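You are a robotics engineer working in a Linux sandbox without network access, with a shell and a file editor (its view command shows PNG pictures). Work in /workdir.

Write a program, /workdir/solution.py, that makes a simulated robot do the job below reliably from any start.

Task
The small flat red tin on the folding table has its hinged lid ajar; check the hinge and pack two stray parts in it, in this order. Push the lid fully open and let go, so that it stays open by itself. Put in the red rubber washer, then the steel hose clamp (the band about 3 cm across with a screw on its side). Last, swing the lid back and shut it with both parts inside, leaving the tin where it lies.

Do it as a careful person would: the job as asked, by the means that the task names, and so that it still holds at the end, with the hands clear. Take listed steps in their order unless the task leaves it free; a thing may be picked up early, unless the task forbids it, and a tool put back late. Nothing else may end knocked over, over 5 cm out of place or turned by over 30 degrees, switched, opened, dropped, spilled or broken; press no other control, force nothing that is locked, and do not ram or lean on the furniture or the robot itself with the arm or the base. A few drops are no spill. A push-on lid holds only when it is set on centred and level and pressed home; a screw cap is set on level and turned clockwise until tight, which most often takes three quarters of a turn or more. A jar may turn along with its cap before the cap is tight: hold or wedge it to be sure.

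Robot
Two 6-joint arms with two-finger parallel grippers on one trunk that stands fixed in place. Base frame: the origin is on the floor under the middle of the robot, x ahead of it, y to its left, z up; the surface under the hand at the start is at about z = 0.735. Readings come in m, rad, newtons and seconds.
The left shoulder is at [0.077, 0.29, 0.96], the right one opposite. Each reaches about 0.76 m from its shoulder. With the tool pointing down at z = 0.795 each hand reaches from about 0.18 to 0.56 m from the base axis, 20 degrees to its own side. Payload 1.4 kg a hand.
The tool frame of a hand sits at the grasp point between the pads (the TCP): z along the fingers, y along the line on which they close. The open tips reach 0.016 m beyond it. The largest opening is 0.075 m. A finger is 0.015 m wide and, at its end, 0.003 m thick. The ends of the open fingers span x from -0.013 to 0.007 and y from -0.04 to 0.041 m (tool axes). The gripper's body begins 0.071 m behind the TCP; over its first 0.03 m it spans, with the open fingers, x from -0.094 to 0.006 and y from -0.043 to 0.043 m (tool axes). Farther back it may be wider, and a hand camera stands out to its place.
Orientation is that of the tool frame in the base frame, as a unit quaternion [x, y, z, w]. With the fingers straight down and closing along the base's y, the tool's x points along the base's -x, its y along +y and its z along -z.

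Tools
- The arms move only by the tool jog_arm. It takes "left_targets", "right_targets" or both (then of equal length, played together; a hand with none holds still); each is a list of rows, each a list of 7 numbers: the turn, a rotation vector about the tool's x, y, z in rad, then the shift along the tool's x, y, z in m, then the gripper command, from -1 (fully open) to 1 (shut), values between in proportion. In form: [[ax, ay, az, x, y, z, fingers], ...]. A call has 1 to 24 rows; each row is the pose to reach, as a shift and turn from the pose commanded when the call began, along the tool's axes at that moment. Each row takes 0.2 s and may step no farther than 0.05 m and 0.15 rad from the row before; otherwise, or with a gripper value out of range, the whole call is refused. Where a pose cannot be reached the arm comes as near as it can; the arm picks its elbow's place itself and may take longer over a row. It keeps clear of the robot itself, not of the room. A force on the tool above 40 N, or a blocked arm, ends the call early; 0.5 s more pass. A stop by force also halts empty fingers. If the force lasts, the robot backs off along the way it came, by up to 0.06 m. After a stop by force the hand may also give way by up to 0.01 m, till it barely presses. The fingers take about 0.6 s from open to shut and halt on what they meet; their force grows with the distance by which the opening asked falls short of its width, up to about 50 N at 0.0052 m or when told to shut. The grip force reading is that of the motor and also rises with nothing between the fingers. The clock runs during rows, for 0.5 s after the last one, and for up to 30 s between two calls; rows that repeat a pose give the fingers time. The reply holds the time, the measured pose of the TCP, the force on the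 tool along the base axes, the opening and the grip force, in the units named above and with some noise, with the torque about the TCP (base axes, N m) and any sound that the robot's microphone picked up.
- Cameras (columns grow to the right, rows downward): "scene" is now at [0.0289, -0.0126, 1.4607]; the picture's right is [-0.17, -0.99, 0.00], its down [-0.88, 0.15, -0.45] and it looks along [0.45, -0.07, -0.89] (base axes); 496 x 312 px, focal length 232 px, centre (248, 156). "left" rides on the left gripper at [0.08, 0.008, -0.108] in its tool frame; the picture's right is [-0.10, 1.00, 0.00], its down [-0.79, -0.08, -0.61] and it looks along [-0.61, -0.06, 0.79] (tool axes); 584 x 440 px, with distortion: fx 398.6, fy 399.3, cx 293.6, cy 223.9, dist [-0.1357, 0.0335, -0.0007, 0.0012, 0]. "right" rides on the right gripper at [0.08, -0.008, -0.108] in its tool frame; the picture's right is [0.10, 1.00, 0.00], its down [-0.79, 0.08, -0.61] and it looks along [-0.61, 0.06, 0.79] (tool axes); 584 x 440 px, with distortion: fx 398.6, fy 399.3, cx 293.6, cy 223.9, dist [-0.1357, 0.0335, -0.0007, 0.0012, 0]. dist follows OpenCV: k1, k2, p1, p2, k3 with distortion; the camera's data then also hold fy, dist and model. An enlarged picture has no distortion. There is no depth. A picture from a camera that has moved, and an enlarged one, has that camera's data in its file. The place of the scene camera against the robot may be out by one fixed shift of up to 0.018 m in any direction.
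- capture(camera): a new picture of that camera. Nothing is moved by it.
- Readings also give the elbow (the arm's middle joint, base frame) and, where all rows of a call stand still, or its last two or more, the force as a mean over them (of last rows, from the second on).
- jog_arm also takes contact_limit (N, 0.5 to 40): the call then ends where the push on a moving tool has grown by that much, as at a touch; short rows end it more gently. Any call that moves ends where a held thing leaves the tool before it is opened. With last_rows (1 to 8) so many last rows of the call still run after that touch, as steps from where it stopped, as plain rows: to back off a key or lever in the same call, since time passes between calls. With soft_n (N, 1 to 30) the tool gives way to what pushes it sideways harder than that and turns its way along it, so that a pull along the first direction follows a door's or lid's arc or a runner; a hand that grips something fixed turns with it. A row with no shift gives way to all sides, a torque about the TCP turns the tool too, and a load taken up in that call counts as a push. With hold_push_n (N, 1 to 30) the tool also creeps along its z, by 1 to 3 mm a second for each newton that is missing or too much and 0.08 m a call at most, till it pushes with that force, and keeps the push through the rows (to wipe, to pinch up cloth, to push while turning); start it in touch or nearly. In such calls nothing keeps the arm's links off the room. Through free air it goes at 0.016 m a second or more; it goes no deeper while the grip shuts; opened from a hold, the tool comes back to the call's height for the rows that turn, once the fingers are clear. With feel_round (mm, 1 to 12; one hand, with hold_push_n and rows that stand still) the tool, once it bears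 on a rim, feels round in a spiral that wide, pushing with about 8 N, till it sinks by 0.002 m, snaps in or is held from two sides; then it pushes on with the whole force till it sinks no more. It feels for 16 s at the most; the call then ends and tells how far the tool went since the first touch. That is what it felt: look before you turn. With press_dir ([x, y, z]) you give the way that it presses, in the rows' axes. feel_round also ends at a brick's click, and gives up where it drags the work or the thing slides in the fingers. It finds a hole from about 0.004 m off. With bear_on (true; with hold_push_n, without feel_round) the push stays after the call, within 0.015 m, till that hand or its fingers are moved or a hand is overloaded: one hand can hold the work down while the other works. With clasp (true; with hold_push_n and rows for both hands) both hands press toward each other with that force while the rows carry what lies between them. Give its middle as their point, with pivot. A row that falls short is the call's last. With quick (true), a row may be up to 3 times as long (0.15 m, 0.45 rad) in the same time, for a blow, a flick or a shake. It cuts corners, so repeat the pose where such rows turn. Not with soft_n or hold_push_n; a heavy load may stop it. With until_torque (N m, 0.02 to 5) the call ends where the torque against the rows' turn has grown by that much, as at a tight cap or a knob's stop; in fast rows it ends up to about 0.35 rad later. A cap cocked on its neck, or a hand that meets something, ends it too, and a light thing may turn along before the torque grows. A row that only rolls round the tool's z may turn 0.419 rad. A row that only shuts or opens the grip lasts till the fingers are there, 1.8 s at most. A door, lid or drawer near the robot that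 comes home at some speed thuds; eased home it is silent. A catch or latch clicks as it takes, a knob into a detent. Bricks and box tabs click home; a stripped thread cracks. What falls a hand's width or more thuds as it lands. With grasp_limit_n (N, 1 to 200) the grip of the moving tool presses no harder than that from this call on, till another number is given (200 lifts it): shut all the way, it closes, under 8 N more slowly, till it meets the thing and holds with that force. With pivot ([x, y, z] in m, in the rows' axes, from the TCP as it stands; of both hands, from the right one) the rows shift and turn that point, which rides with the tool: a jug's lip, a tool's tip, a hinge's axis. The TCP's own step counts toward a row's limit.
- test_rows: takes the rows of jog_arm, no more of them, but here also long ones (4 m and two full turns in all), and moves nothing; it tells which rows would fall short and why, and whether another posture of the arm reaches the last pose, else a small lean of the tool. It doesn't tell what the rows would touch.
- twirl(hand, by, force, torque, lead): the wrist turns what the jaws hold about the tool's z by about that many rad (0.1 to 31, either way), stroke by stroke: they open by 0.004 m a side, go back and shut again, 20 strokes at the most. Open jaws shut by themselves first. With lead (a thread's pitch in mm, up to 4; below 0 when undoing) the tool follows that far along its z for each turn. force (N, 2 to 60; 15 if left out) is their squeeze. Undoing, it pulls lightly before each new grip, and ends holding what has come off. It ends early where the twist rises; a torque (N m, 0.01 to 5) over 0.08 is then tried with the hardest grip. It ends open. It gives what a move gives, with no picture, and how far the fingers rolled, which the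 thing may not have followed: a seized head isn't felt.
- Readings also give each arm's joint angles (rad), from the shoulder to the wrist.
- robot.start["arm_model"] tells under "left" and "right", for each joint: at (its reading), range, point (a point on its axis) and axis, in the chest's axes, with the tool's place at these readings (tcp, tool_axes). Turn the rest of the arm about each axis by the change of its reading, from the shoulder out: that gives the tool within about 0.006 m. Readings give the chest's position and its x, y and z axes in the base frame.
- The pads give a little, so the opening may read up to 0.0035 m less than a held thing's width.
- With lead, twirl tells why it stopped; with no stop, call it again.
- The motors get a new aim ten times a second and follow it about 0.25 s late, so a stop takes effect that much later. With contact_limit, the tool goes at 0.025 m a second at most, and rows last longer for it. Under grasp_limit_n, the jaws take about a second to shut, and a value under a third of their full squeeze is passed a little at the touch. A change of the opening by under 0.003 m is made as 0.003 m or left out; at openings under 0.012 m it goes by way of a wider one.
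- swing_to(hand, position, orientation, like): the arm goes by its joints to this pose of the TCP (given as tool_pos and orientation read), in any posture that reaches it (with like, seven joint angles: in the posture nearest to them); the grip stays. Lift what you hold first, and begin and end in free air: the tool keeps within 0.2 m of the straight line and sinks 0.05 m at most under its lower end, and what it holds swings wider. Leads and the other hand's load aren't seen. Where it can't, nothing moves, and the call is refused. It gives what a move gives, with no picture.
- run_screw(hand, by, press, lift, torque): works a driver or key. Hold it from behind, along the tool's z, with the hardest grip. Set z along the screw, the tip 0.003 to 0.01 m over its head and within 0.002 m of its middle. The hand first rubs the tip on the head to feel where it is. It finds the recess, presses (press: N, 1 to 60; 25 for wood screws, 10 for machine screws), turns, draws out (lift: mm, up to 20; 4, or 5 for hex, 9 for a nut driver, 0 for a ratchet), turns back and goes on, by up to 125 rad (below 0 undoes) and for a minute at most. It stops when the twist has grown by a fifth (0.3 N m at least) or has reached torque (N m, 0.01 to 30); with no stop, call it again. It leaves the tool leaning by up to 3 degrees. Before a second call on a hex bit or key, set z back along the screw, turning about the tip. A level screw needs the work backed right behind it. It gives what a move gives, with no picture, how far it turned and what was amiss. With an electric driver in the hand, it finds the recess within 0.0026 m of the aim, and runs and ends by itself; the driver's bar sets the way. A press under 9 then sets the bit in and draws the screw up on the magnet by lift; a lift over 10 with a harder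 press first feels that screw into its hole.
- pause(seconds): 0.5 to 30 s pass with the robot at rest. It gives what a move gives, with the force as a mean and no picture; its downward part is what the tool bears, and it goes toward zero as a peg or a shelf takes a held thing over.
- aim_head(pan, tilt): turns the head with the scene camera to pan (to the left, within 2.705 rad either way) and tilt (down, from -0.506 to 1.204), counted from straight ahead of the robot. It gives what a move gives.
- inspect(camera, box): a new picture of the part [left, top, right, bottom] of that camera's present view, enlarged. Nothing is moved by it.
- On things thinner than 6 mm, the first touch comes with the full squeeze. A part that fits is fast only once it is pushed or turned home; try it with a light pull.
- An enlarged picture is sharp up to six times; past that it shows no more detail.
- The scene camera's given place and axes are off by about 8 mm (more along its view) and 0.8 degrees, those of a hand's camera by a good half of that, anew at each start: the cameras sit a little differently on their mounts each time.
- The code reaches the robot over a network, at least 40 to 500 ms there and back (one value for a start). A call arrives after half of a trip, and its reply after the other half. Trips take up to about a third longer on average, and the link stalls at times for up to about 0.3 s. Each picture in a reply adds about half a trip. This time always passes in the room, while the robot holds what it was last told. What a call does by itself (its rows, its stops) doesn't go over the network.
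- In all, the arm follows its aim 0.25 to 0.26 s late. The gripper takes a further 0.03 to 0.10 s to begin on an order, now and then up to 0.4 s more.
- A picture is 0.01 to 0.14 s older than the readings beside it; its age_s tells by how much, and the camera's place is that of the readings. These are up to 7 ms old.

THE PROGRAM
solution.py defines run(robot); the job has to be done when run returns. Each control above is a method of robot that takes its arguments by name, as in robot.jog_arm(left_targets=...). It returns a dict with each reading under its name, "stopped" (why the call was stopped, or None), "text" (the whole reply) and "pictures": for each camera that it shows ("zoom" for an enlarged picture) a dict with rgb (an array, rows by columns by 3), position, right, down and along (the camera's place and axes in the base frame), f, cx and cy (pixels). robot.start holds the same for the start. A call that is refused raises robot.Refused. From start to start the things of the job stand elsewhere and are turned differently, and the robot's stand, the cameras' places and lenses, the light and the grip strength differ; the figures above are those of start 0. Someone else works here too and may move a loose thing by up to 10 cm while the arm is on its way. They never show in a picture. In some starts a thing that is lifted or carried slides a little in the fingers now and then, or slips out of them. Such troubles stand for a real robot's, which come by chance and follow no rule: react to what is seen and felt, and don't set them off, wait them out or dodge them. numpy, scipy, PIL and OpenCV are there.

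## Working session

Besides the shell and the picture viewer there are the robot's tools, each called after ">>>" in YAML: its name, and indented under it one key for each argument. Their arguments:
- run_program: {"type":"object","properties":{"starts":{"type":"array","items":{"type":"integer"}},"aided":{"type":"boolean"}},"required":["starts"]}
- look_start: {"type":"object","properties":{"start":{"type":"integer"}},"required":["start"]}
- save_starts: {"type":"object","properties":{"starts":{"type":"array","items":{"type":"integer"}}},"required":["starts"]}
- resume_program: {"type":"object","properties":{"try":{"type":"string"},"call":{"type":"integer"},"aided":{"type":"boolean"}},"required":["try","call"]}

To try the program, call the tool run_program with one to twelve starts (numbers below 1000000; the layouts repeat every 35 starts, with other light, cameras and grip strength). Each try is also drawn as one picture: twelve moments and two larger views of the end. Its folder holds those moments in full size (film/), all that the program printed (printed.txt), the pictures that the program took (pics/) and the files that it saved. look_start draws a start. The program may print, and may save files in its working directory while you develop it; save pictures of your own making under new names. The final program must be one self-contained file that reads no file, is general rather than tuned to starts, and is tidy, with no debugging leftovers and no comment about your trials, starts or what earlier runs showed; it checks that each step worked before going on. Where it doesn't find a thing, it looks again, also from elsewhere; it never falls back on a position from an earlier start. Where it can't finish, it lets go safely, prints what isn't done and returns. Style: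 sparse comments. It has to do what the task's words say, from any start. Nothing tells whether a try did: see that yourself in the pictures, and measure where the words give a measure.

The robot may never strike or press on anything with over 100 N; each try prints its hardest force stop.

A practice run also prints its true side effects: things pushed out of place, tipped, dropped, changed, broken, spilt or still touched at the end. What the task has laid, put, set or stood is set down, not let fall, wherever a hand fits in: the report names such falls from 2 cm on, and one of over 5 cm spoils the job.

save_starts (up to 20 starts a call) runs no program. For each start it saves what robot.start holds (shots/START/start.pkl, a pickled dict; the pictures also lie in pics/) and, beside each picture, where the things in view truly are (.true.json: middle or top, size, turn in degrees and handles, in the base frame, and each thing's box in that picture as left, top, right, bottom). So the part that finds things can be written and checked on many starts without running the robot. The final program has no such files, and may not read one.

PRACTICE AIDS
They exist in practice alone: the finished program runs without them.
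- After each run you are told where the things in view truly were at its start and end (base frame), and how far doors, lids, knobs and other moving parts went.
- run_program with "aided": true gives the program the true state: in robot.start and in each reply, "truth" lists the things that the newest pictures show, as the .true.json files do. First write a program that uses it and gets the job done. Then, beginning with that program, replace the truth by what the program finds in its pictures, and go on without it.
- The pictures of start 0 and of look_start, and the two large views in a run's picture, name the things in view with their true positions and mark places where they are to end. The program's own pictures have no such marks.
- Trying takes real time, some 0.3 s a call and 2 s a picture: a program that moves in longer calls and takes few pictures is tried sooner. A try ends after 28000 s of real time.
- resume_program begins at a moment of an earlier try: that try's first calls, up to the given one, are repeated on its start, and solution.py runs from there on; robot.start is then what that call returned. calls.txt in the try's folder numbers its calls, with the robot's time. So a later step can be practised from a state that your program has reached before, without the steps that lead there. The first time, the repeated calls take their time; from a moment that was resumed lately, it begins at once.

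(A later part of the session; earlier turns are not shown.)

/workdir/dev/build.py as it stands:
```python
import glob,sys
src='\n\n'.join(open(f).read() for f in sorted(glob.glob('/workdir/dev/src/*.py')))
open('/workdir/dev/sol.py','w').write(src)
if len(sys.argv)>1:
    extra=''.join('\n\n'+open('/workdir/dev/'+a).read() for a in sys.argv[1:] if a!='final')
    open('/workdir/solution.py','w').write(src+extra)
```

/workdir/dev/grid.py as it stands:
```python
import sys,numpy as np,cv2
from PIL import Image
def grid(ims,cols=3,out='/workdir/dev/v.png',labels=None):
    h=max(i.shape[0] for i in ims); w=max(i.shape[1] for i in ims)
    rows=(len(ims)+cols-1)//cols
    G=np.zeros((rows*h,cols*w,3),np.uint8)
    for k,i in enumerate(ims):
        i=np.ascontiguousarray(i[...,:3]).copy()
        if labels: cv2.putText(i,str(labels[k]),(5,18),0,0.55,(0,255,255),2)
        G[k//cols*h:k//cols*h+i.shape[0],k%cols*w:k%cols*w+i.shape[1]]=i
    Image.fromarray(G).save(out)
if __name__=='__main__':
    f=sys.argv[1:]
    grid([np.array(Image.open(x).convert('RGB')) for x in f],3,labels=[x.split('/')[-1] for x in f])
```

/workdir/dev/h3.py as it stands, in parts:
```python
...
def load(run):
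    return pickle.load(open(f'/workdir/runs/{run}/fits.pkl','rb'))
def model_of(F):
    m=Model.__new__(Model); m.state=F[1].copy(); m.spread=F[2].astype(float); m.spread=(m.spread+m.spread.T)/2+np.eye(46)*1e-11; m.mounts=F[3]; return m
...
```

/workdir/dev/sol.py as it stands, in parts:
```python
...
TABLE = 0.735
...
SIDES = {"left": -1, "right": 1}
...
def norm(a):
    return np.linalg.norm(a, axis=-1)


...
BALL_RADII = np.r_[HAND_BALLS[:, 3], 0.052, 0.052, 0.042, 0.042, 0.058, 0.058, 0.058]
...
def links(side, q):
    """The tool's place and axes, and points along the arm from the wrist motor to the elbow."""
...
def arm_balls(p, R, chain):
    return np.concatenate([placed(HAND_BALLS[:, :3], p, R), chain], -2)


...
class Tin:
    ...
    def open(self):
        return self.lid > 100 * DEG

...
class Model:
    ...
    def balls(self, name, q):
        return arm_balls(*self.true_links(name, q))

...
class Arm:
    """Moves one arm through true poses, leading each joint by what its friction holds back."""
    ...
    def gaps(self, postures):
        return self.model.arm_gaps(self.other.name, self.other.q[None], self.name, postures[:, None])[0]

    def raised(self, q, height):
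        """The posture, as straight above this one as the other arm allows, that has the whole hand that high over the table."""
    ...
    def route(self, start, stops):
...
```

```bash
cd /workdir/dev; cat hook.py; cat lg.sh; cat t18.py; cat t14.py; cat off.py; cat h5.py; ls /workdir /workdir/tries 2>/dev/null | tail -30
```

```text
import pickle, time, traceback
class Rec:
    def __init__(s, robot):
        s._r=robot; s.start=robot.start; s.Refused=robot.Refused; s.log=[('start',{},dict(robot.start))]; s.T={}; s.last=robot.start; s._t(robot.start)
    def _t(s,o):
        for t in o.get('truth') or []: s.T[t['name']]=t
    def __getattr__(s,n):
        def f(**k):
            o=getattr(s._r,n)(**k); s.log.append((n,k,{a:b for a,b in o.items() if a!='pictures'})); s._t(o)
            for line in (o.get('text') or '').split('\n'):
                if 'short by' in line or 'sound' in line or 'heard' in line: LOG('  !! call',len(s.log)-1,line[:200])
            if o.get('stopped'): LOG('  !! stopped',len(s.log)-1,o['stopped'])
            if 'red tin lid' in s.T and 'hose clamp tin' in s.T:
                c=s.tin(); c0=s.__dict__.get('c0',c); d=np.array([(c.x-c0.x)*1e3,(c.y-c0.y)*1e3,(np.degrees(c.yaw-c0.yaw)+180)%360-180])
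                if np.abs(d).max()>1.6: LOG('  >> tin moved',np.round(d,1),'call',len(s.log)-1,[f.name for f in traceback.extract_stack()[-6:-1]])
                s.c0=c
            if 'time_s' in o and 'left_tool_pos' in o: s.last=o
            return o
        return f
    def note(s,n,**k): s.log.append((n,k,{}))
    def tin(s):
        l=s.T['red tin lid']; t=s.T['hose clamp tin']
        return Tin(t['centre'][0],t['centre'][1],np.arctan2(-l['axis'][1],-l['axis'][0]),np.radians(l['now']))
    def save(s): pickle.dump(s.log,open('rec.pkl','wb'))
def ts(t): return '(%.4f %.4f yaw %.1f lid %.1f)'%(t.x,t.y,(np.degrees(t.yaw)+180)%360-180,np.degrees(t.lid))
def vd(v): return dict(v.__dict__)
_acc=Model.accept
def _accept(self,view,red,guesses):
    ms=[]; f=self.fit
    def g(*a):
        r=f(*a); ms.append(round(float(r[0]),2)); return r
    self.fit=g; ok=_acc(self,view,red,guesses); del self.fit
    LOG('   fit',view.camera,ms,ts(self.tin)); return ok
Model.accept=_accept
def LOG(*a):
    with open('log.txt','a') as f: print(*a,file=f)
class Prior:
    def __init__(s,tin): s.tin=tin; s.edge=tin.corners()[:60,1].min()-0.006
    def clearance(s,P):
        d=P[...,1]-s.edge; z=P[...,2]-TABLE-0.046
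        return np.hypot(np.maximum(d,0),np.maximum(z,0))+np.minimum(np.maximum(d,z),0)
def desc(tin,name,row):
    if row is None: return '-'
    R=tin.axes.T@leaning(row); b=-R[:,2]
    return '%s %s lean%2.0f@%4.0f x@%4.0f'%(name[0],np.round(row[3:]*1e3).astype(int),np.degrees(np.arccos(b[2])),np.degrees(np.arctan2(b[1],b[0])),np.degrees(np.arctan2(R[1,0],R[0,0])))
TN={'washer':'new washer','hose clamp':'hose clamp'}
def wrap(cls,name,after):
    f=getattr(cls,name)
    def g(self,*a,**k):
        o=f(self,*a,**k); after(self,o,*a,**k); return o
    setattr(cls,name,g)
wrap(LidPlan,'best',lambda s,o: LOG('lidplan %.0f->%.0f c%.1f P %s H %s'%(s.first/DEG,s.last/DEG,o[0],desc(s.model.tin,o[1],o[2]),desc(s.model.tin,o[3],o[4]))))
wrap(CarryPlan,'best',lambda s,o,*a: LOG('carry',s.part.name,'c%.1f'%o[0],o[1],'z',np.round(o[2][:,2],2),'y',np.round(o[2][:,1],2),np.round(o[3][1][:,1],2),'to',np.round(s.model.tin.local(o[4])*1e3)))
def state(r):
    if 'red tin lid' not in r.T: return ''
    t=r.tin(); o=ts(t)
    for n in TN.values():
        if n in r.T: o+=' %s %s t%d'%(n[0],np.round(t.local(np.array(r.T[n]['centre']))*1e3).astype(int),r.T[n]['tilt'])
    return o
wrap(Arm,'press',lambda s,o,p,R,f: LOG('  press',s.name,f,np.round((s.pose[0]-p)*1e3,1),state(s.robot)))
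wrap(Arm,'set_opening',lambda s,o,*a,**k: LOG('  grip',s.name,a,o[s.name+'_grip_width'],o[s.name+'_gripper_force']))

OUT=[]
def keep(J,kind,v): OUT.append((kind,vd(v),dict(J.robot.T),J.model.state.copy()))
_sight=sightings; LAST=[]
def sightings(view,part,middle,half):
    o=_sight(view,part,middle,half)
    if half<0.1: LOG('  close look',part.name,[(round(a,2),np.round((b-middle)[:2]*1e3,1).tolist()) for a,b,c in o[:2]])
    return o
_merit=Job.merit
def merit(s,part,score,place):
    m=_merit(s,part,score,place); LAST.append((part.name,round(float(m),2),round(float(score),2),tuple(np.round(s.model.tin.local(place)[:2]*1e3).astype(int).tolist()))); return m
Job.merit=merit
def _found(s,o):
    for p in s.parts:
        L=sorted({l for l in LAST if l[0]==p.name},key=lambda l:-l[1]); me=s.model.tin.local(p.place)[:2]*1e3
        LOG('  found',p.name,'packed' if p.packed else '',[l[1:] for l in L if norm(np.array(l[3])-me)<12][:1],'rival',[l[1:] for l in L if norm(np.array(l[3])-me)>=12][:2])
    LAST.clear()
wrap(Job,'find_parts',_found)
wrap(Job,'check_tin',lambda s,o: LOG('check t=%.0f call %d'%(s.robot.last['time_s'],len(s.robot.log)-1),ts(s.model.tin),'TRUE',state(s.robot)))
_step=Job.step
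def step(s):
    try: _step(s)
    except Exception as e:
        LOG('FAILED',len(s.robot.log)-1,repr(e),[(f.name,f.lineno) for f in traceback.extract_tb(e.__traceback__)[1:]],state(s.robot)); raise
Job.step=step
MOVES=[]; FITS=[]
_follow=Arm.follow
def follow(s,path,pressing=False,**k):
    q0,c0=s.q.copy(),s.command.copy(); h0=s.other.pose[0]
    try: _follow(s,path,pressing,**k)
    finally:
        if s.other.engaged and norm(s.other.pose[0]-h0)>0.0012: LOG('  >> holder moved',np.round((s.other.pose[0]-h0)@s.model.tin.axes*1e3,1),'call',len(s.robot.log)-1)
        o=s.robot.last; MOVES.append(dict(call=len(s.robot.log)-1,name=s.name,q0=q0,c0=c0,path=np.array(path),q=s.q.copy(),c=s.command.copy(),pressing=pressing,F=o[s.name+'_force'],T=o[s.name+'_torque'],who=[f.name for f in traceback.extract_stack()[-6:-1]]))
Arm.follow=follow
_settle=Arm.settle
def settle(s,p,R,*a):
    n=len(MOVES)
    try: _settle(s,p,R,*a)
    finally:
        if len(MOVES)-n>=3: LOG('  settle',s.name,MOVES[n-1]['call'],[np.round((s.model.true_links(s.name,m['q'])[0]-p)*1e3,1).tolist() for m in MOVES[n-1:]])
Arm.settle=settle
_acc2=Model.accept
def _accept2(self,view,red,guesses):
    FITS.append((vd(view),self.state.copy(),self.spread.astype(np.float32),self.mounts,[(g.__dict__,sh) for g,sh in guesses],dict(REC[0].T) if REC else None)); return _acc2(self,view,red,guesses)
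Model.accept=_accept2
REC=[]
_run=run
def run(robot):
    r=Rec(robot); t=time.process_time(); REC.append(r)
    try: _run(r)
    finally: pickle.dump(MOVES,open('moves.pkl','wb')); pickle.dump(FITS,open('fits.pkl','wb')); print('t %.0f cpu %.0f calls %d'%(r.last['time_s'],time.process_time()-t,len(r.log)))
#!/bin/bash
# brief log
for r in "$@"; do echo "== $r"; grep -v -e '^  grip' -e '^  found' -e '^   fit' /workdir/runs/$r/log.txt | sed -e "s/\[('step.*)\] (/(/" -e 's/np.float[0-9]*//g' | grep -e FAILED -e '>>' -e '!!' -e lidplan -e '^carry' ${EXTRA:+-e "$EXTRA"} | cut -c1-190; done
import numpy; numpy.set_printoptions(linewidth=250)
import pickle,numpy as np,glob,time
from sol import *
from h3 import load,model_of
for r in sorted(glob.glob('/workdir/runs/02[4-6]_*')):
    r=r.split('/')[-1]; M=pickle.load(open(f'/workdir/runs/{r}/moves.pkl','rb')); last={}; mod=model_of(load(r)[-1])
    for m in M:
        n=m['name']; o='left' if n=='right' else 'right'
        if o in last and m['who'][-1]=='travel' and 'push_lid' in m['who']:
            A=Arm.__new__(Arm); B=Arm.__new__(Arm); A.model=mod; A.name=n; A.side=SIDES[n]; A.q=m['q0']; A.other=B; B.name=o; B.side=SIDES[o]; B.q=last[o]
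            out=[]
            def follow(p): out.append(p); A.q=p[-1]
            A.follow=follow; t=time.time(); A.travel(m['path'][-1]); p=out[0]
            g=mod.arm_gaps(o,B.q[None],n,p[:,None])[0]; g0=mod.arm_gaps(o,B.q[None],n,m['path'][None]).item(); low=(mod.balls(n,p)[...,2]-BALL_RADII).min(1)-TABLE
            if min(g.min(),g0)<0.042: print(r,m['call'],n,'was %.0f now %.0f ends %.0f'%(g0*1e3,g.min()*1e3,min(g[0],g[-1])*1e3),len(p),'%.1fs'%(time.time()-t),np.round(low[-10:]*100).astype(int),np.round(g[-10:]*1e3).astype(int),np.round(p[-10:,0],2))
        last[n]=m['q']
from off import *
from t11 import explain
import os
for key in sys.argv[1:]:
    m,g,ps=realcase(key)
    for seed in range(int(os.environ.get('N',2))):
        for pair in (('right','left'),('left','right'))[:int(os.environ.get('PAIRS',2))]:
            P=LidPlan(m,g,[],130*DEG,np.random.default_rng(seed)); t=time.time(); c,pn,pu,hn,h=P.together(*pair)
            print(key,'c%.1f'%c,desc(m.tin,pn,pu),'H',desc(m.tin,hn,h),explain(P,pn,pu,hn,h) if c<12 else '','%.0fs'%(time.time()-t),flush=True)
import sys,pickle,json,glob,time; sys.path.insert(0,'/workdir/dev')
from sol import *
np.set_printoptions(suppress=True,linewidth=200,precision=3)
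def layout(s):
    st=pickle.load(open(f'/workdir/shots/{s}/start.pkl','rb')); T={}
    for f in glob.glob(f'/workdir/shots/{s}/pics/*.true.json'):
        j=json.load(open(f)); j=j if isinstance(j,list) else [v for v in j.values() if isinstance(v,list)][0]
        for t in j: T[t['name']]=t
    l=T['red tin lid']; t=T['hose clamp tin']; m=Model(st)
    m.state[42:]=[t['centre'][0],t['centre'][1],np.arctan2(-l['axis'][1],-l['axis'][0]),np.radians(l['now'])]
    return st,m,T
def desc(tin,name,row):
    if row is None: return '-'
    R=tin.axes.T@leaning(row); b=-R[:,2]
    return '%s %s lean%2.0f@%4.0f x@%4.0f'%(name[0],np.round(row[3:]*1e3).astype(int),np.degrees(np.arccos(b[2])),np.degrees(np.arctan2(b[1],b[0])),np.degrees(np.arctan2(R[1,0],R[0,0])))
class Prior:
    def __init__(s,tin): s.tin=tin; s.edge=tin.corners()[:60,1].min()-0.006
    def clearance(s,P):
        d=P[...,1]-s.edge; z=P[...,2]-TABLE-0.046
        return np.hypot(np.maximum(d,0),np.maximum(z,0))+np.minimum(np.maximum(d,z),0)
def parts_of(T):
    ps=new_parts()
    for p,n in zip(ps,['new washer','hose clamp']):
        if n not in T: return None
        p.place=np.r_[T[n]['centre'][:2],TABLE]; p.facing=np.radians(T[n]['yaw'])
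    return ps
def new_parts(): return [Part("washer", True, 0.0028, 0.0105, 0.0105, 0.006, 0.039), Part("hose clamp", False, 0.011, 0.012, 0.019, 0.009, 0.047)]
_REAL={}
def realcase(key):
    if not _REAL: _REAL.update(pickle.load(open('/workdir/dev/real.pkl','rb')))
    run=[r for r in _REAL if r==key or r.endswith('start'+key)][-1]; st,mo,gd,ps=_REAL[run]
    m=Model.__new__(Model); m.forget(); m.state=st.copy(); m.mounts=mo; g=Ground(); g.__dict__.update(gd)
    return m,g,[Part(**p) for p in ps]
import pickle,sys,glob,numpy as np
np.set_printoptions(precision=0,suppress=True,linewidth=220)
from sol import *
from h3 import load,model_of
def gaps(a,b):
    d=norm(a[:,:,None]-b)-BALL_RADII[:,None]-BALL_RADII
    return d.min((1,2)),[tuple(map(int,np.unravel_index(x.argmin(),x.shape))) for x in d]
for r in sys.argv[1:]:
    M=pickle.load(open(f'/workdir/runs/{r}/moves.pkl','rb')); last={}; mod=model_of(load(r)[-1])
    for m in M:
        n=m['name']; o='left' if n=='right' else 'right'
        if o in last and len(m['path'])>1:
            g,w=gaps(arm_balls(*links(SIDES[n],m['path'])),arm_balls(*links(SIDES[o],last[o])))
            G,W=gaps(mod.balls(n,m['path']),mod.balls(o,last[o]))
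            if min(g.min(),G.min())<float(__import__('os').environ.get('G',0.03)): 
                print(r[4:],m['call'],n[0],m['who'][-2:][0],len(g),'read %.0f at %d'%(g.min()*1e3,g.argmin()+1),w[g.argmin()],'true %.0f at %d'%(G.min()*1e3,G.argmin()+1),W[G.argmin()], (g[11:16]*1e3,G[11:16]*1e3) if m['call'] in (48,70) else '')
        last[n]=m['q']
/workdir:
dev
pics
runs
shots
solution.py
start0
```

```bash
cd /workdir/dev; ls ../runs | tail -14; r=031_start150; grep -v -e '^   fit' ../runs/$r/log.txt | cut -c1-220 | head -50; cat ../runs/$r/calls.txt | sed -n 60,90p | cut -c1-200; cat real.py; cat h3.py | head -30
```

```text
029_start33
030_start33
031_start140
031_start141
031_start142
031_start143
031_start144
031_start145
031_start146
031_start147
031_start148
031_start149
031_start150
031_start151
check t=30 call 18 (0.3463 -0.0376 yaw -142.5 lid 44.3) TRUE (0.3310 -0.0350 yaw -142.3 lid 44.7) n [ -38 -108    3] t0 h [-131 -110    4] t0
check t=54 call 30 (0.3374 -0.0367 yaw -142.6 lid 44.6) TRUE (0.3310 -0.0350 yaw -142.3 lid 44.7) n [ -38 -108    3] t0 h [-131 -110    4] t0
check t=54 call 31 (0.3375 -0.0367 yaw -142.5 lid 44.5) TRUE (0.3310 -0.0350 yaw -142.3 lid 44.7) n [ -38 -108    3] t0 h [-131 -110    4] t0
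  found washer  [(0.72, 0.85, (-39, -107))] rival [(0.12, 0.25, (-61, 33)), (0.12, 0.25, (-75, 11))]
  found hose clamp  [(0.64, 0.64, (-133, -112))] rival [(0.53, 0.53, (-37, -110)), (0.52, 0.52, (-37, -110))]
lidplan 45->130 c2.2 P r [ -8 295] lean10@  -6 x@  91 H l [-52 -33] lean40@-160 x@ -69
  grip left (0,) 0.0 34.5
  settle left 40 [[2.4, 0.8, -0.4], [-1.0, -0.4, -1.7], [1.1, -1.5, -0.5], [-3.5, 0.6, -0.3], [-0.1, 0.1, 0.5]]
  press left 4.5 [ 0.1  2.  -2. ] (0.3310 -0.0350 yaw -142.3 lid 44.7) n [ -38 -108    3] t0 h [-131 -110    4] t0
  grip right (0,) 0.0 39.1
  !! call 49 right hand out of reach, approached as far as the arm can: row 4 (row 4: the arm would meet the other arm; short by 0.005 m and 0.0 rad)
  >> tin moved [1.  2.  0.5] call 49 ['line_up', 'travel', 'follow', 'follow', 'jog']
  >> holder moved [-0.8 -1.1 -0.4] call 49
FAILED 49 Failed('the right arm did not get through (it fell short)') [('step', 1379), ('swing_lid', 1282), ('push_lid', 1257), ('line_up', 762), ('travel', 818), ('follow', 1503), ('follow', 725)] (0.3320 -0.0330 yaw -1
  >> tin moved [-2.   0.   1.6] call 52 ['back_off', 'glide', 'follow', 'follow', 'jog']
check t=115 call 56 (0.3363 -0.0346 yaw -140.7 lid 44.0) TRUE (0.3300 -0.0320 yaw -140.3 lid 44.2) n [ -41 -104    3] t0 h [-134 -102    4] t0
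  found washer  [(0.85, 0.86, (-41, -104))] rival [(0.11, 0.24, (-74, 10)), (0.1, 0.23, (-74, 10))]
  found hose clamp  [(0.77, 0.65, (-136, -106))] rival [(0.53, 0.53, (-40, -107)), (0.53, 0.53, (-40, -106))]
lidplan 44->130 c2.2 P r [ -3 173] lean13@ -29 x@  75 H l [-50 -33] lean40@-164 x@ -74
  grip left (0,) 0.0 34.7
  settle left 65 [[-0.4, 0.9, -2.7], [0.8, -0.2, -3.2], [-1.7, 0.0, -2.0], [-0.3, 0.1, -1.8], [-0.5, -0.6, 1.9]]
  press left 4.5 [ 3.1  1.  -1.8] (0.3300 -0.0320 yaw -140.3 lid 44.2) n [ -41 -104    3] t0 h [-134 -102    4] t0
  grip right (0,) 0.0 38.5
  !! call 74 right hand out of reach, approached as far as the arm can: row 4 (row 4: the arm would meet the other arm; short by 0.02 m and 0.017 rad)
FAILED 74 Failed('the right arm did not get through (it fell short)') [('step', 1379), ('swing_lid', 1282), ('push_lid', 1257), ('line_up', 762), ('travel', 818), ('follow', 1503), ('follow', 725)] (0.3300 -0.0310 yaw -1
  !! call 75 right hand out of reach, approached as far as the arm can: row 3 (row 3: the arm would meet the other arm; short by 0.029 m and 0.035 rad)
  >> tin moved [-2.   0.   0.8] call 76 ['back_off', 'glide', 'follow', 'follow', 'jog']
  !! call 77 left hand out of reach, approached as far as the arm can: row 3 (row 3: the arm would meet the other arm; short by 0.008 m and 0.0 rad)
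  !! call 78 right hand out of reach, approached as far as the arm can: row 3 (row 3: the arm would meet the other arm; short by 0.027 m and 0.052 rad)
FAILED 78 Failed('the right arm did not get through (it fell short)') [('step', 1362), ('g', 1462), ('check_tin', 1138), ('park', 1122), ('travel', 818), ('follow', 1503), ('follow', 725)] (0.3280 -0.0310 yaw -138.7 lid 
  !! call 79 right hand out of reach, approached as far as the arm can: row 1 (row 1: the arm would meet the other arm; short by 0.014 m and 0.017 rad)
  !! call 80 left hand out of reach, approached as far as the arm can: row 2 (row 2: the arm would meet the other arm; short by 0.028 m and 0.07 rad)
  !! call 81 right hand out of reach, approached as far as the arm can: row 1 (row 1: the arm would meet the other arm; short by 0.011 m and 0.017 rad)
FAILED 81 Failed('the right arm did not get through (it fell short)') [('step', 1362), ('g', 1462), ('check_tin', 1138), ('park', 1122), ('travel', 818), ('follow', 1503), ('follow', 725)] (0.3280 -0.0310 yaw -138.7 lid 
  !! call 82 right hand out of reach, approached as far as the arm can: row 1 (row 1: the arm would meet the other arm; short by 0.015 m and 0.017 rad)
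  !! call 83 left hand out of reach, approached as far as the arm can: row 1 (row 1: the arm would meet the other arm; short by 0.008 m and 0.017 rad)
  !! call 84 right hand out of reach, approached as far as the arm can: row 1 (row 1: the arm would meet the other arm; short by 0.014 m and 0.035 rad)
FAILED 84 Failed('the right arm did not get through (it fell short)') [('step', 1362), ('g', 1462), ('check_tin', 1138), ('park', 1122), ('travel', 818), ('follow', 1503), ('follow', 725)] (0.3280 -0.0310 yaw -138.7 lid 
  !! call 85 right hand out of reach, approached as far as the arm can: row 1 (row 1: the arm would meet the other arm; short by 0.013 m and 0.017 rad)
  !! call 86 left hand out of reach, approached as far as the arm can: row 1 (row 1: the arm would meet the other arm; short by 0.016 m and 0.035 rad)
  !! call 87 right hand out of reach, approached as far as the arm can: row 1 (row 1: the arm would meet the other arm; short by 0.013 m and 0.017 rad)
FAILED 87 Failed('the right arm did not get through (it fell short)') [('step', 1362), ('g', 1462), ('check_tin', 1138), ('park', 1122), ('travel', 818), ('follow', 1503), ('follow', 725)] (0.3280 -0.0310 yaw -138.7 lid 
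  !! call 88 right hand out of reach, approached as far as the arm can: row 1 (row 1: the arm would meet the other arm; short by 0.015 m and 0.017 rad)
  !! call 89 left hand out of reach, approached as far as the arm can: row 1 (row 1: the arm would meet the other arm; short by 0.015 m and 0.035 rad)
  !! call 90 right hand out of reach, approached as far as the arm can: row 1 (row 1: the arm would meet the other arm; short by 0.013 m and 0.017 rad)
FAILED 90 Failed('the right arm did not get through (it fell short)') [('step', 1362), ('g', 1462), ('check_tin', 1138), ('park', 1122), ('travel', 818), ('follow', 1503), ('follow', 725)] (0.3280 -0.0310 yaw -138.7 lid 
  !! call 91 right hand out of reach, approached as far as the arm can: row 1 (row 1: the arm would meet the other arm; short by 0.014 m and 0.017 rad)
  !! call 92 left hand out of reach, approached as far as the arm can: row 1 (row 1: the arm would meet the other arm; short by 0.033 m and 0.07 rad)
  !! call 93 right hand out of reach, approached as far as the arm can: row 1 (row 1: the arm would meet the other arm; short by 0.013 m and 0.017 rad)
FAILED 93 Failed('the right arm did not get through (it fell short)') [('step', 1362), ('g', 1462), ('check_tin', 1138), ('park', 1122), ('travel', 818), ('follow', 1503), ('follow', 725)] (0.3280 -0.0310 yaw -138.7 lid 
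60 115.8 s inspect
61 116.0 s inspect
62 135.3 s jog_arm
63 139.8 s jog_arm
64 139.8 s capture
65 141.6 s jog_arm
66 142.5 s jog_arm
67 143.3 s jog_arm
68 144.1 s jog_arm
69 144.9 s jog_arm
70 146.1 s jog_arm
71 149.1 s jog_arm
72 150.3 s jog_arm
73 155.9 s jog_arm
74 157.3 s jog_arm
75 158.7 s jog_arm
76 159.7 s jog_arm
77 160.9 s jog_arm
78 162.2 s jog_arm
79 163.3 s jog_arm
80 164.4 s jog_arm
81 165.5 s jog_arm
82 166.5 s jog_arm
83 167.5 s jog_arm
84 168.5 s jog_arm
85 169.5 s jog_arm
86 170.5 s jog_arm
87 171.4 s jog_arm
88 172.5 s jog_arm
89 173.6 s jog_arm
90 174.6 s jog_arm
from off import *
from h3 import load, model_of
from PIL import Image
def view_of(run,n):
    j=json.load(open(f'/workdir/runs/{run}/pics/{n}.json')); j['rgb']=np.array(Image.open(f'/workdir/runs/{run}/pics/{n}.png').convert('RGB'))
    return j
def real(run):
    """model and ground at the first find_parts"""
    import os
    F=load(run); log=open(f'/workdir/runs/{run}/log.txt').read().split('\n')
    k=0
    for l in log:
        if l.startswith('   fit'): k+=1
        if l.startswith('  found'): break
    m=model_of(F[k]) if k<len(F) else model_of(F[-1])
    zs=sorted(f[:-4] for f in os.listdir(f'/workdir/runs/{run}/pics') if f.endswith('zoom.png'))
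    last=F[k-1][0]['rgb']; i=[n for n,z in enumerate(zs) if np.array_equal(view_of(run,z)['rgb'],last)][0]
    g=Ground()
    for z in zs[i+1:i+6]:
        j=view_of(run,z); v=View.of('scene',j); v.hidden=np.zeros(v.rgb.shape[:2],bool); g.add(m.corrected(v),m.tin)
    ps=new_parts()
    import re
    for p in ps:
        l=[l for l in log if l.startswith('  found '+p.name)][0]; x,y=map(int,re.search(r'\((-?\d+), (-?\d+)\)',l).groups()); p.place=m.tin.world(np.array([x,y,0])*1e-3)
    g.classify(ps)
    return m,g,ps
def gpic(m,g):
    im=np.nan_to_num(g.colours).astype(np.uint8).copy()
    for (h,f),c in zip(g.levels,[(0,255,0),(255,0,255)]): im[np.abs(f)<0.0021]=c
    im=cv2.resize(im[120:330,110:330],None,fx=4,fy=4,interpolation=cv2.INTER_NEAREST)
    P=(m.tin.corners()[:20]-g.GRID[120,110])[:,1::-1]/g.CELL*4+2
    cv2.polylines(im,[np.int32(P)],True,(0,255,255),1)
    return im[::-1,::-1]
if __name__=='__main__':
    from t11 import explain
    for run in sys.argv[1:]:
        m,g,ps=real(run); Image.fromarray(gpic(m,g)).save('/workdir/dev/v.png')
        print(np.round(m.state[:6]/DEG,1),np.round(m.state[18:24]/DEG,1),m.tin)
        for seed in range(2):
            P=LidPlan(m,g,[],130*DEG,np.random.default_rng(seed)); t=time.time(); c,pn,pu,hn,h=P.best()
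            print(run,'c%.1f'%c,desc(m.tin,pn,pu),'H',desc(m.tin,hn,h),explain(P,pn,pu,hn,h),'%.0fs'%(time.time()-t),flush=True)
import pickle,sys,numpy as np,cv2
from sol import *
from grid import grid
def load(run):
    return pickle.load(open(f'/workdir/runs/{run}/fits.pkl','rb'))
def model_of(F):
    m=Model.__new__(Model); m.state=F[1].copy(); m.spread=F[2].astype(float); m.spread=(m.spread+m.spread.T)/2+np.eye(46)*1e-11; m.mounts=F[3]; return m
def draw(F):
    v=View(**F[0]); m=model_of(F); red=redness(balanced(v.rgb,0.8))
    G=[(Tin(**g),sh) for g,sh in F[4]]
    s=m.accept(v,red,G)
    seen=m.corrected(v); w,n=outline(seen,m.tin); px=seen.project(w@m.tin.corners())
    found,good=red_edges(red,px,n,3)
    im=cv2.resize(v.rgb,None,fx=2,fy=2,interpolation=cv2.INTER_CUBIC)
    for p,f,g in zip(px,found,good):
        cv2.circle(im,tuple(np.int32(p*2+.5)),1,(0,255,255),-1)
        if g>0: cv2.circle(im,tuple(np.int32(f*2+.5)),1,(0,255,0) if g==1 else (0,0,255),-1)
    return im,s
if __name__=='__main__':
    ims=[];L=[]
    for a in sys.argv[1:]:
        run,k=a.split(':'); im,s=draw(load(run)[int(k)]); ims.append(im); L.append('%s %.2f'%(a,s))
    grid(ims,2,labels=L)
```

```bash
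cd /workdir/dev; python build.py >/dev/null; cat > t20.py <<'E'
import numpy; numpy.set_printoptions(linewidth=250,precision=2,suppress=True)
import pickle,numpy as np,glob,time,sys
from sol import *
from h3 import load,model_of
r='031_start150'; M=pickle.load(open(f'/workdir/runs/{r}/moves.pkl','rb')); last={}; mod=model_of(load(r)[-1])
for m in M:
    n=m['name']; o='left' if n=='right' else 'right'
    if m['call'] in (49,74):
        A=Arm.__new__(Arm); B=Arm.__new__(Arm); A.model=mod; A.name=n; A.side=SIDES[n]; A.q=m['q0']; A.other=B; B.name=o; B.side=SIDES[o]; B.q=last[o]
        p=m['path']; print(m['call'],'other',B.q,'start',m['q0'],'end',p[-1],'reached',m['q'])
        g=A.gaps(p); low=(mod.balls(n,p)[...,2]-BALL_RADII).min(1)-TABLE
        a=arm_balls(*links(SIDES[n],p)); b=arm_balls(*links(SIDES[o],B.q))
        d=norm(a[:,:,None]-b)-BALL_RADII[:,None]-BALL_RADII
        for k in range(len(p)): print(k,p[k],'gap %.0f low %.0f'%(g[k]*1e3,low[k]*1e3),np.unravel_index(d[k].argmin(),d[k].shape)[0],np.unravel_index(d[k].argmin(),d[k].shape)[1],a[k,0],a[k,17])
        print('other balls',b[[0,5,13,16,17,18,19,20,21,22,23]])
        break
    last[n]=m['q']
E
python t20.py
```

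```text
49 other [ 0.44  1.04  1.32  0.97  0.81 -0.23] start [-0.16 -0.    1.67  1.39  1.56 -0.  ] end [ 1.13  0.54  1.76  0.76  1.85 -1.13] reached [ 1.13  0.35  1.38  1.1   1.85 -1.13]
0 [-0.1   0.01  1.64  1.39  1.57 -0.05] gap 359 low 272 10 18 [ 0.31 -0.33  1.01] [ 0.38 -0.33  1.19]
1 [-0.05  0.02  1.62  1.4   1.58 -0.1 ] gap 344 low 275 10 18 [ 0.32 -0.32  1.02] [ 0.38 -0.32  1.2 ]
2 [ 0.    0.03  1.59  1.4   1.59 -0.14] gap 328 low 278 10 18 [ 0.32 -0.31  1.02] [ 0.38 -0.3   1.2 ]
3 [ 0.06  0.04  1.57  1.4   1.61 -0.19] gap 313 low 282 10 18 [ 0.33 -0.3   1.02] [ 0.39 -0.28  1.21]
4 [ 0.11  0.05  1.55  1.4   1.62 -0.24] gap 298 low 285 10 18 [ 0.33 -0.29  1.03] [ 0.39 -0.26  1.21]
5 [ 0.17  0.06  1.52  1.41  1.63 -0.28] gap 284 low 288 10 18 [ 0.34 -0.28  1.03] [ 0.39 -0.25  1.21]
6 [ 0.22  0.07  1.5   1.41  1.64 -0.33] gap 270 low 292 10 21 [ 0.34 -0.26  1.03] [ 0.39 -0.23  1.22]
7 [ 0.27  0.08  1.47  1.41  1.65 -0.38] gap 257 low 295 10 21 [ 0.35 -0.25  1.04] [ 0.39 -0.21  1.22]
8 [ 0.33  0.09  1.45  1.42  1.67 -0.42] gap 242 low 299 10 21 [ 0.35 -0.24  1.04] [ 0.38 -0.19  1.22]
9 [ 0.38  0.11  1.42  1.42  1.68 -0.47] gap 225 low 302 10 21 [ 0.35 -0.22  1.04] [ 0.38 -0.17  1.23]
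10 [ 0.43  0.12  1.4   1.42  1.69 -0.52] gap 208 low 306 10 21 [ 0.35 -0.21  1.05] [ 0.37 -0.15  1.23]
11 [ 0.49  0.13  1.38  1.42  1.7  -0.57] gap 191 low 310 10 21 [ 0.36 -0.19  1.05] [ 0.37 -0.14  1.23]
12 [ 0.55  0.14  1.35  1.43  1.72 -0.62] gap 174 low 314 10 21 [ 0.36 -0.18  1.06] [ 0.36 -0.12  1.24]
13 [ 0.61  0.15  1.32  1.43  1.73 -0.67] gap 158 low 318 10 21 [ 0.36 -0.16  1.06] [ 0.35 -0.1   1.24]
14 [ 0.66  0.16  1.3   1.43  1.74 -0.72] gap 143 low 322 10 21 [ 0.35 -0.14  1.07] [ 0.34 -0.08  1.25]
15 [ 0.72  0.18  1.27  1.44  1.76 -0.77] gap 129 low 326 10 21 [ 0.35 -0.12  1.07] [ 0.33 -0.06  1.25]
16 [ 0.78  0.19  1.24  1.44  1.77 -0.82] gap 117 low 331 9 21 [ 0.35 -0.11  1.08] [ 0.32 -0.05  1.25]
17 [ 0.84  0.2   1.22  1.44  1.78 -0.87] gap 101 low 335 9 21 [ 0.34 -0.09  1.08] [ 0.3  -0.03  1.26]
18 [ 0.9   0.21  1.19  1.45  1.8  -0.93] gap 88 low 340 9 22 [ 0.33 -0.07  1.09] [ 0.29 -0.01  1.26]
19 [ 0.96  0.22  1.16  1.45  1.81 -0.98] gap 75 low 344 9 22 [ 0.33 -0.05  1.09] [0.27 0.   1.26]
20 [ 1.02  0.24  1.14  1.45  1.82 -1.03] gap 63 low 349 9 22 [ 0.32 -0.03  1.1 ] [0.26 0.02 1.27]
21 [ 1.07  0.25  1.11  1.46  1.84 -1.08] gap 55 low 353 9 22 [ 0.31 -0.02  1.1 ] [0.24 0.03 1.27]
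22 [ 1.13  0.26  1.08  1.46  1.85 -1.13] gap 53 low 358 9 22 [0.29 0.   1.11] [0.22 0.04 1.27]
23 [ 1.13  0.29  1.15  1.39  1.85 -1.13] gap 36 low 332 9 22 [0.3  0.01 1.08] [0.23 0.05 1.25]
24 [ 1.13  0.31  1.22  1.32  1.85 -1.13] gap 27 low 306 9 22 [0.3  0.02 1.05] [0.23 0.07 1.22]
25 [ 1.13  0.34  1.29  1.25  1.85 -1.13] gap 16 low 279 9 23 [0.31 0.03 1.03] [0.24 0.08 1.19]
26 [ 1.13  0.37  1.36  1.18  1.85 -1.13] gap 0 low 251 17 22 [0.31 0.03 1.  ] [0.24 0.08 1.16]
27 [ 1.13  0.4   1.42  1.11  1.85 -1.13] gap -7 low 223 17 22 [0.31 0.03 0.97] [0.24 0.09 1.14]
28 [ 1.13  0.43  1.49  1.04  1.85 -1.13] gap -8 low 196 17 23 [0.31 0.03 0.94] [0.24 0.09 1.11]
29 [ 1.13  0.45  1.56  0.97  1.85 -1.13] gap -7 low 168 17 23 [0.31 0.03 0.91] [0.24 0.09 1.08]
30 [ 1.13  0.48  1.63  0.9   1.85 -1.13] gap 4 low 141 17 23 [0.3  0.02 0.89] [0.24 0.09 1.05]
31 [ 1.13  0.51  1.7   0.83  1.85 -1.13] gap 22 low 115 17 23 [0.3  0.02 0.86] [0.24 0.09 1.02]
32 [ 1.13  0.54  1.76  0.76  1.85 -1.13] gap 44 low 90 17 23 [0.3  0.01 0.84] [0.24 0.08 1.  ]
other balls [[0.36 0.03 0.77]
 [0.39 0.06 0.84]
 [0.47 0.11 0.89]
 [0.34 0.16 0.86]
 [0.5  0.09 0.88]
 [0.48 0.1  0.96]
 [0.44 0.12 1.  ]
 [0.4  0.14 1.05]
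 [0.36 0.16 1.09]
 [0.32 0.18 1.14]
 [0.28 0.19 1.09]]
```

```bash
cd /workdir/dev; cat >> t20.py <<'E'
q=p[-1]; self=A; height=0.13; high=0.23
def way_up(end, aside):
    turned = np.r_[max(end[0] - aside, min(end[0], self.OUTWARD)), end[1:]]
    return [self.raised(end, height if turned[0] < end[0] else high), self.raised(turned, high)]
for aside in (0,0.25,0.5):
    up, down = way_up(self.q, aside), way_up(q, aside)[::-1]
    path = self.route(self.q, [*up, self.raised((up[-1] + down[0]) / 2, high), *down, q])
    print(aside,down,np.round(self.gaps(path)[-22:]*1e3))
for d in ([0,-1,0,1,0,0],[-1,0,0,0,0,0],[-1,-1,0,1,0,0],[-1,0,-1,1,0,0]):
    path=q+np.linspace(0,0.4,9)[:,None]*d; b=mod.balls(n,path); print(d,np.round(self.gaps(path)*1e3),np.round(((b[...,2]-BALL_RADII).min(1)-TABLE)*1e3),np.round(norm(b[:,0,:2]-b[0,0,:2])*1e3))
E
python t20.py | tail -7
```

```text
0 [array([ 1.13,  0.26,  1.08,  1.46,  1.85, -1.13]), array([ 1.13,  0.26,  1.08,  1.46,  1.85, -1.13])] [191. 174. 158. 143. 129. 117. 101.  88.  75.  63.  55.  53.  36.  27.  16.   0.  -7.  -8.  -7.   4.  22.  44.]
0.25 [array([ 0.88,  0.38,  1.16,  1.46,  1.85, -1.13]), array([ 1.13,  0.26,  1.08,  1.46,  1.85, -1.13])] [176. 159. 143. 125. 108.  90.  71.  54.  47.  48.  45.  53.  36.  27.  16.   0.  -7.  -8.  -7.   4.  22.  44.]
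0.5 [array([ 0.63,  0.42,  1.36,  1.28,  1.85, -1.13]), array([ 1.13,  0.26,  1.08,  1.46,  1.85, -1.13])] [152. 134. 116. 100.  87.  74.  67.  52.  46.  47.  45.  53.  36.  27.  16.   0.  -7.  -8.  -7.   4.  22.  44.]
[0, -1, 0, 1, 0, 0] [44. 37. 32. 31. 34. 39. 48. 59. 69.] [ 90. 107. 125. 142. 159. 175. 191. 206. 221.] [ 0.  6. 12. 20. 28. 37. 47. 58. 69.]
[-1, 0, 0, 0, 0, 0] [44. 44. 42. 39. 37. 34. 34. 38. 41.] [90. 90. 90. 91. 91. 91. 92. 92. 92.] [  0.  19.  38.  57.  76.  95. 114. 133. 152.]
[-1, -1, 0, 1, 0, 0] [ 44.  38.  31.  31.  39.  52.  69.  89. 110.] [ 90. 108. 125. 143. 160. 176. 192. 208. 223.] [  0.  21.  41.  62.  83. 104. 125. 146. 166.]
[-1, 0, -1, 1, 0, 0] [44. 33. 19.  9.  4.  4. 12. 27. 43.] [ 90. 101. 113. 125. 137. 150. 162. 175. 188.] [  0.  19.  37.  56.  76.  95. 114. 133. 152.]
```

```bash
cd /workdir; grep -l test_rows runs/*/calls.txt | head; grep -rn "test_rows" dev/*.py | head -5; grep -h "out of reach" runs/*/log.txt | sed -e 's/call [0-9]*//' -e 's/row [0-9]*//g' -e 's/[0-9.]* m and [0-9.]* rad//' | sort | uniq -c | sort -rn | head; grep -l "meet the other arm" runs/*/log.txt
```

```text
runs/004_start1/calls.txt
runs/008_start1/calls.txt
runs/009_start1/calls.txt
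runs/015_start4/calls.txt
runs/016_start4/calls.txt
dev/a5.py:8:    if n=='test_rows': print(o['left hand would fall short'])
     24   !!  right hand out of reach, approached as far as the arm can:  (: the arm would meet the other arm; short by )
     13   !!  left hand out of reach, approached as far as the arm can:  (: the arm would meet the other arm; short by )
      2   !!  left hand out of reach, approached as far as the arm can:  (: the arm would meet the robot's body; short by )
runs/024_start36/log.txt
runs/026_start20/log.txt
runs/027_start55/log.txt
runs/031_start150/log.txt
```

```bash
cd /workdir; for f in $(grep -l test_rows runs/*/calls.txt | head -2); do d=$(dirname $f); echo $d; ls $d; head -c 1500 $d/printed.txt; done
```

```text
runs/004_start1
calls.txt
film
film.png
pics
printed.txt
rec.pkl
solution.py
<class 'list'> ['stopped', 'text', 'time_s', 'left_tool_pos', 'left_orientation', 'left_force', 'left_torque', 'left_grip_width', 'left_gripper_force', 'left_joint angles', 'left_elbow', 'right_tool_pos', 'right_orientation', 'right_force', 'right_torque', 'right_grip_width', 'right_gripper_force', 'right_joint angles', 'right_elbow', 'chest position', 'chest axes', 'head pan, tilt', 'truth', 'pictures', 'arm_model']
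right t 2.4 err mm [-1.7 -1.6 -2.3] deg [-0.3 -0.1 -0.2] F [-2.6, 0.7, -3.4] None []
time_s: 2.4
left_tool_pos: [0.2951, 0.2668, 0.9671]
left_orientation: [-0.001, 1.0, 0.004, 0.008]
left_force: [-0.2, 0.0, -0.5]
left_torque: [-0.02, 0.0, 0.02]
left_grip_width: 0.0749
left_gripper_force: 0.1
left_joint angles: [0.122, 0.023, 0.0, 1.854, 1.253, 1.58, 0.126]
left_elbow: [0.0861, 0.2969, 1.2239]
right_tool_pos: [0.2983, -0.3016, 0.9777]
right_orientation: [0.002, 1.0, -0.003, 0.001]
right_force: [-2.6, 0.7, -3.4]
right_torque: [-0.07, -0.03, -0.04]
right_grip_width: 0.0749
right_gripper_force: 0.0
right_joint angles: [-0.002, 0.037, 0.0, 1.796, 1.306, 1.578, 0.002]
right_elbow: [0.0901, -0.3001, 1.2239]
right joints allow a turn about the tool's z of: [2.094, -2.094]
chest position: [0.0001, 0.0001, 0.96]
chest axes: [[1.0, 0.0, 0.0], [0.0, 1.0, 0.0], [0.0, 0.0, 1.0]]
head pan, tilt: [0.182, 1.201]
dict_keys(['stopped', 'text', 'time_s', 'left_tool_pos', 'left_orientation', 'left_force', 'left_torque', 'left_grip_width', 'left_gripper_force', 'left_joint angles', 'lruns/008_start1
calls.txt
film
film.png
pics
printed.txt
rec.pkl
solution.py
0 0 left hand would fall short: row 11, 12, 13, 14, 15, 16, 17, 18, 19, 20, 21, 22, 23, 24 (row 11: the arm would meet the other arm; short by 0.013 m and 0.0 rad; no clear posture reaches the last pose from here) ['stopped', 'left hand would fall short', 'pictures']
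-90 90 left hand would fall short: row 4, 5, 6, 7, 8, 9, 10, 11, 12, 13, 14, 15, 16, 17, 18, 19, 20, 21, 22, 23, 24 (row 4: the arm would meet the other arm; short by 0.011 m and 0.0 rad; no clear posture reaches the last pose from here) ['stopped', 'left hand would fall short', 'pictures']
60 -60 left hand would fall short: row 17, 18, 19, 20, 21, 22, 23, 24 (row 17: the arm would meet the other arm; short by 0.004 m and 0.0 rad; no clear posture reaches the last pose from here; it does with the tool turned by [-0.506, -0.14, 0.0] rad about the base axes) ['stopped', 'left hand would fall short', 'pictures']
-45 45 left hand would fall short: row 6, 7, 8, 9, 10, 11, 12, 13, 14, 15, 16, 17, 18, 19, 20, 21, 22, 23, 24 (row 6: the arm would meet the other arm; short by 0.009 m and 0.0 rad; no clear posture reaches the last pose from here) ['stopped', 'left hand would fall short', 'pictures']
0 -60 left hand would fall short: row 15, 16, 17, 18, 19, 20, 21, 22, 23, 24 (row 15: the arm would meet the other arm; short by 0.011 m and 0.0 rad; no clear posture reaches the last pose from here) ['stopped', 'left hand would fall short', 'pictures']
```

```bash
cd /workdir; python - <<'E'
import pickle,collections
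for r in ['004_start1','008_start1','009_start1','015_start4']:
    try: L=pickle.load(open(f'runs/{r}/rec.pkl','rb'))
    except Exception as e: print(r,e); continue
    c=collections.Counter((tuple(o.keys()),o.get('text','')[:60]) for n,k,o in L if n=='test_rows')
    for k,v in c.most_common(4): print(r,v,k)
E
grep -h "meet the other arm" runs/024_start36/log.txt runs/026_start20/log.txt runs/027_start55/log.txt | cut -c1-160; cd dev; G=0.035 python h5.py 024_start36 026_start20 027_start55 | cut -c1-150
```

```text
004_start1 1 (('stopped', 'text', 'left hand would fall short', 'truth', 'pictures'), 'left hand would fall short: row 1 (row 1: joint 4 at its end')
008_start1 1 (('stopped', 'text', 'left hand would fall short', 'pictures'), 'left hand would fall short: row 11, 12, 13, 14, 15, 16, 17, ')
008_start1 1 (('stopped', 'text', 'left hand would fall short', 'pictures'), 'left hand would fall short: row 4, 5, 6, 7, 8, 9, 10, 11, 12')
008_start1 1 (('stopped', 'text', 'left hand would fall short', 'pictures'), 'left hand would fall short: row 17, 18, 19, 20, 21, 22, 23, ')
008_start1 1 (('stopped', 'text', 'left hand would fall short', 'pictures'), 'left hand would fall short: row 6, 7, 8, 9, 10, 11, 12, 13, ')
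009_start1 [Errno 2] No such file or directory: 'runs/009_start1/rec.pkl'
015_start4 [Errno 2] No such file or directory: 'runs/015_start4/rec.pkl'
  !! call 48 left hand out of reach, approached as far as the arm can: row 15 (row 15: the arm would meet the other arm; short by 0.022 m and 0.087 rad)
  !! call 70 left hand out of reach, approached as far as the arm can: row 15 (row 15: the arm would meet the other arm; short by 0.02 m and 0.07 rad)
  !! call 127 left hand out of reach, approached as far as the arm can: row 24 (row 24: the arm would meet the other arm; short by 0.009 m and 0.0 rad)
  !! call 68 right hand out of reach, approached as far as the arm can: row 21 (row 21: the arm would meet the other arm; short by 0.003 m and 0.0 rad)
  !! call 87 right hand out of reach, approached as far as the arm can: row 20 (row 20: the arm would meet the other arm; short by 0.01 m and 0.017 rad)
  !! call 44 right hand out of reach, approached as far as the arm can: row 20 (row 20: the arm would meet the other arm; short by 0.007 m and 0.017 rad)
  !! call 64 right hand out of reach, approached as far as the arm can: row 20 (row 20: the arm would meet the other arm; short by 0.005 m and 0.017 rad)
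start36 48 l line_up 23 read 3 at 19 (17, 23) true -7 at 18 (17, 23) (array([64., 42., 27., 18., 11.]), array([56., 31., 11., -0., -2.]))
start36 49 l retreat 14 read 35 at 1 (17, 21) true 24 at 1 (17, 21) 
start36 70 l line_up 23 read 8 at 19 (17, 23) true -1 at 18 (17, 23) (array([63., 43., 28., 21., 15.]), array([56., 32., 13.,  2.,  1.]))
start36 71 l retreat 14 read 36 at 1 (17, 21) true 24 at 1 (17, 21) 
start36 91 l line_up 24 read 33 at 19 (10, 23) true 21 at 21 (17, 23) 
start36 93 l go_in 5 read 37 at 5 (0, 0) true 17 at 5 (0, 0) 
start36 99 l swing_lid 44 read 38 at 1 (0, 0) true 19 at 1 (0, 0) 
start36 127 l line_up 28 read 24 at 24 (17, 23) true 12 at 24 (17, 23) 
start36 128 l retreat 24 read 33 at 1 (17, 22) true 16 at 1 (17, 22) 
start36 151 l line_up 28 read 28 at 24 (17, 23) true 15 at 24 (17, 23) 
start36 153 l go_in 6 read 40 at 6 (10, 16) true 28 at 6 (0, 0) 
start36 159 l swing_lid 46 read 40 at 4 (10, 16) true 28 at 1 (0, 0) 
start20 68 r line_up 28 read 20 at 22 (17, 21) true 47 at 22 (17, 21) 
start20 87 r line_up 27 read 15 at 21 (17, 21) true 40 at 23 (17, 23) 
start20 88 r retreat 20 read 34 at 1 (17, 21) true 53 at 1 (17, 21) 
start20 110 l go_in 6 read 33 at 6 (0, 0) true 44 at 6 (0, 0) 
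start20 197 r swing_lid 24 read 29 at 24 (0, 4) true 39 at 24 (0, 7) 
start20 198 r push_lid 3 read 32 at 1 (0, 4) true 43 at 1 (0, 7) 
start55 44 r line_up 27 read 31 at 21 (17, 21) true 56 at 20 (17, 22) 
start55 64 r line_up 27 read 27 at 20 (17, 21) true 52 at 20 (17, 21) 
start55 65 r retreat 20 read 32 at 1 (17, 21) true 56 at 1 (17, 22) 
start55 86 l go_in 6 read 33 at 6 (6, 7) true 41 at 6 (0, 0) 
start55 88 l push_lid 8 read 30 at 4 (6, 5) true 42 at 1 (0, 0) 
start55 89 l push_lid 6 read 33 at 1 (6, 5) true 51 at 1 (6, 5) 
```

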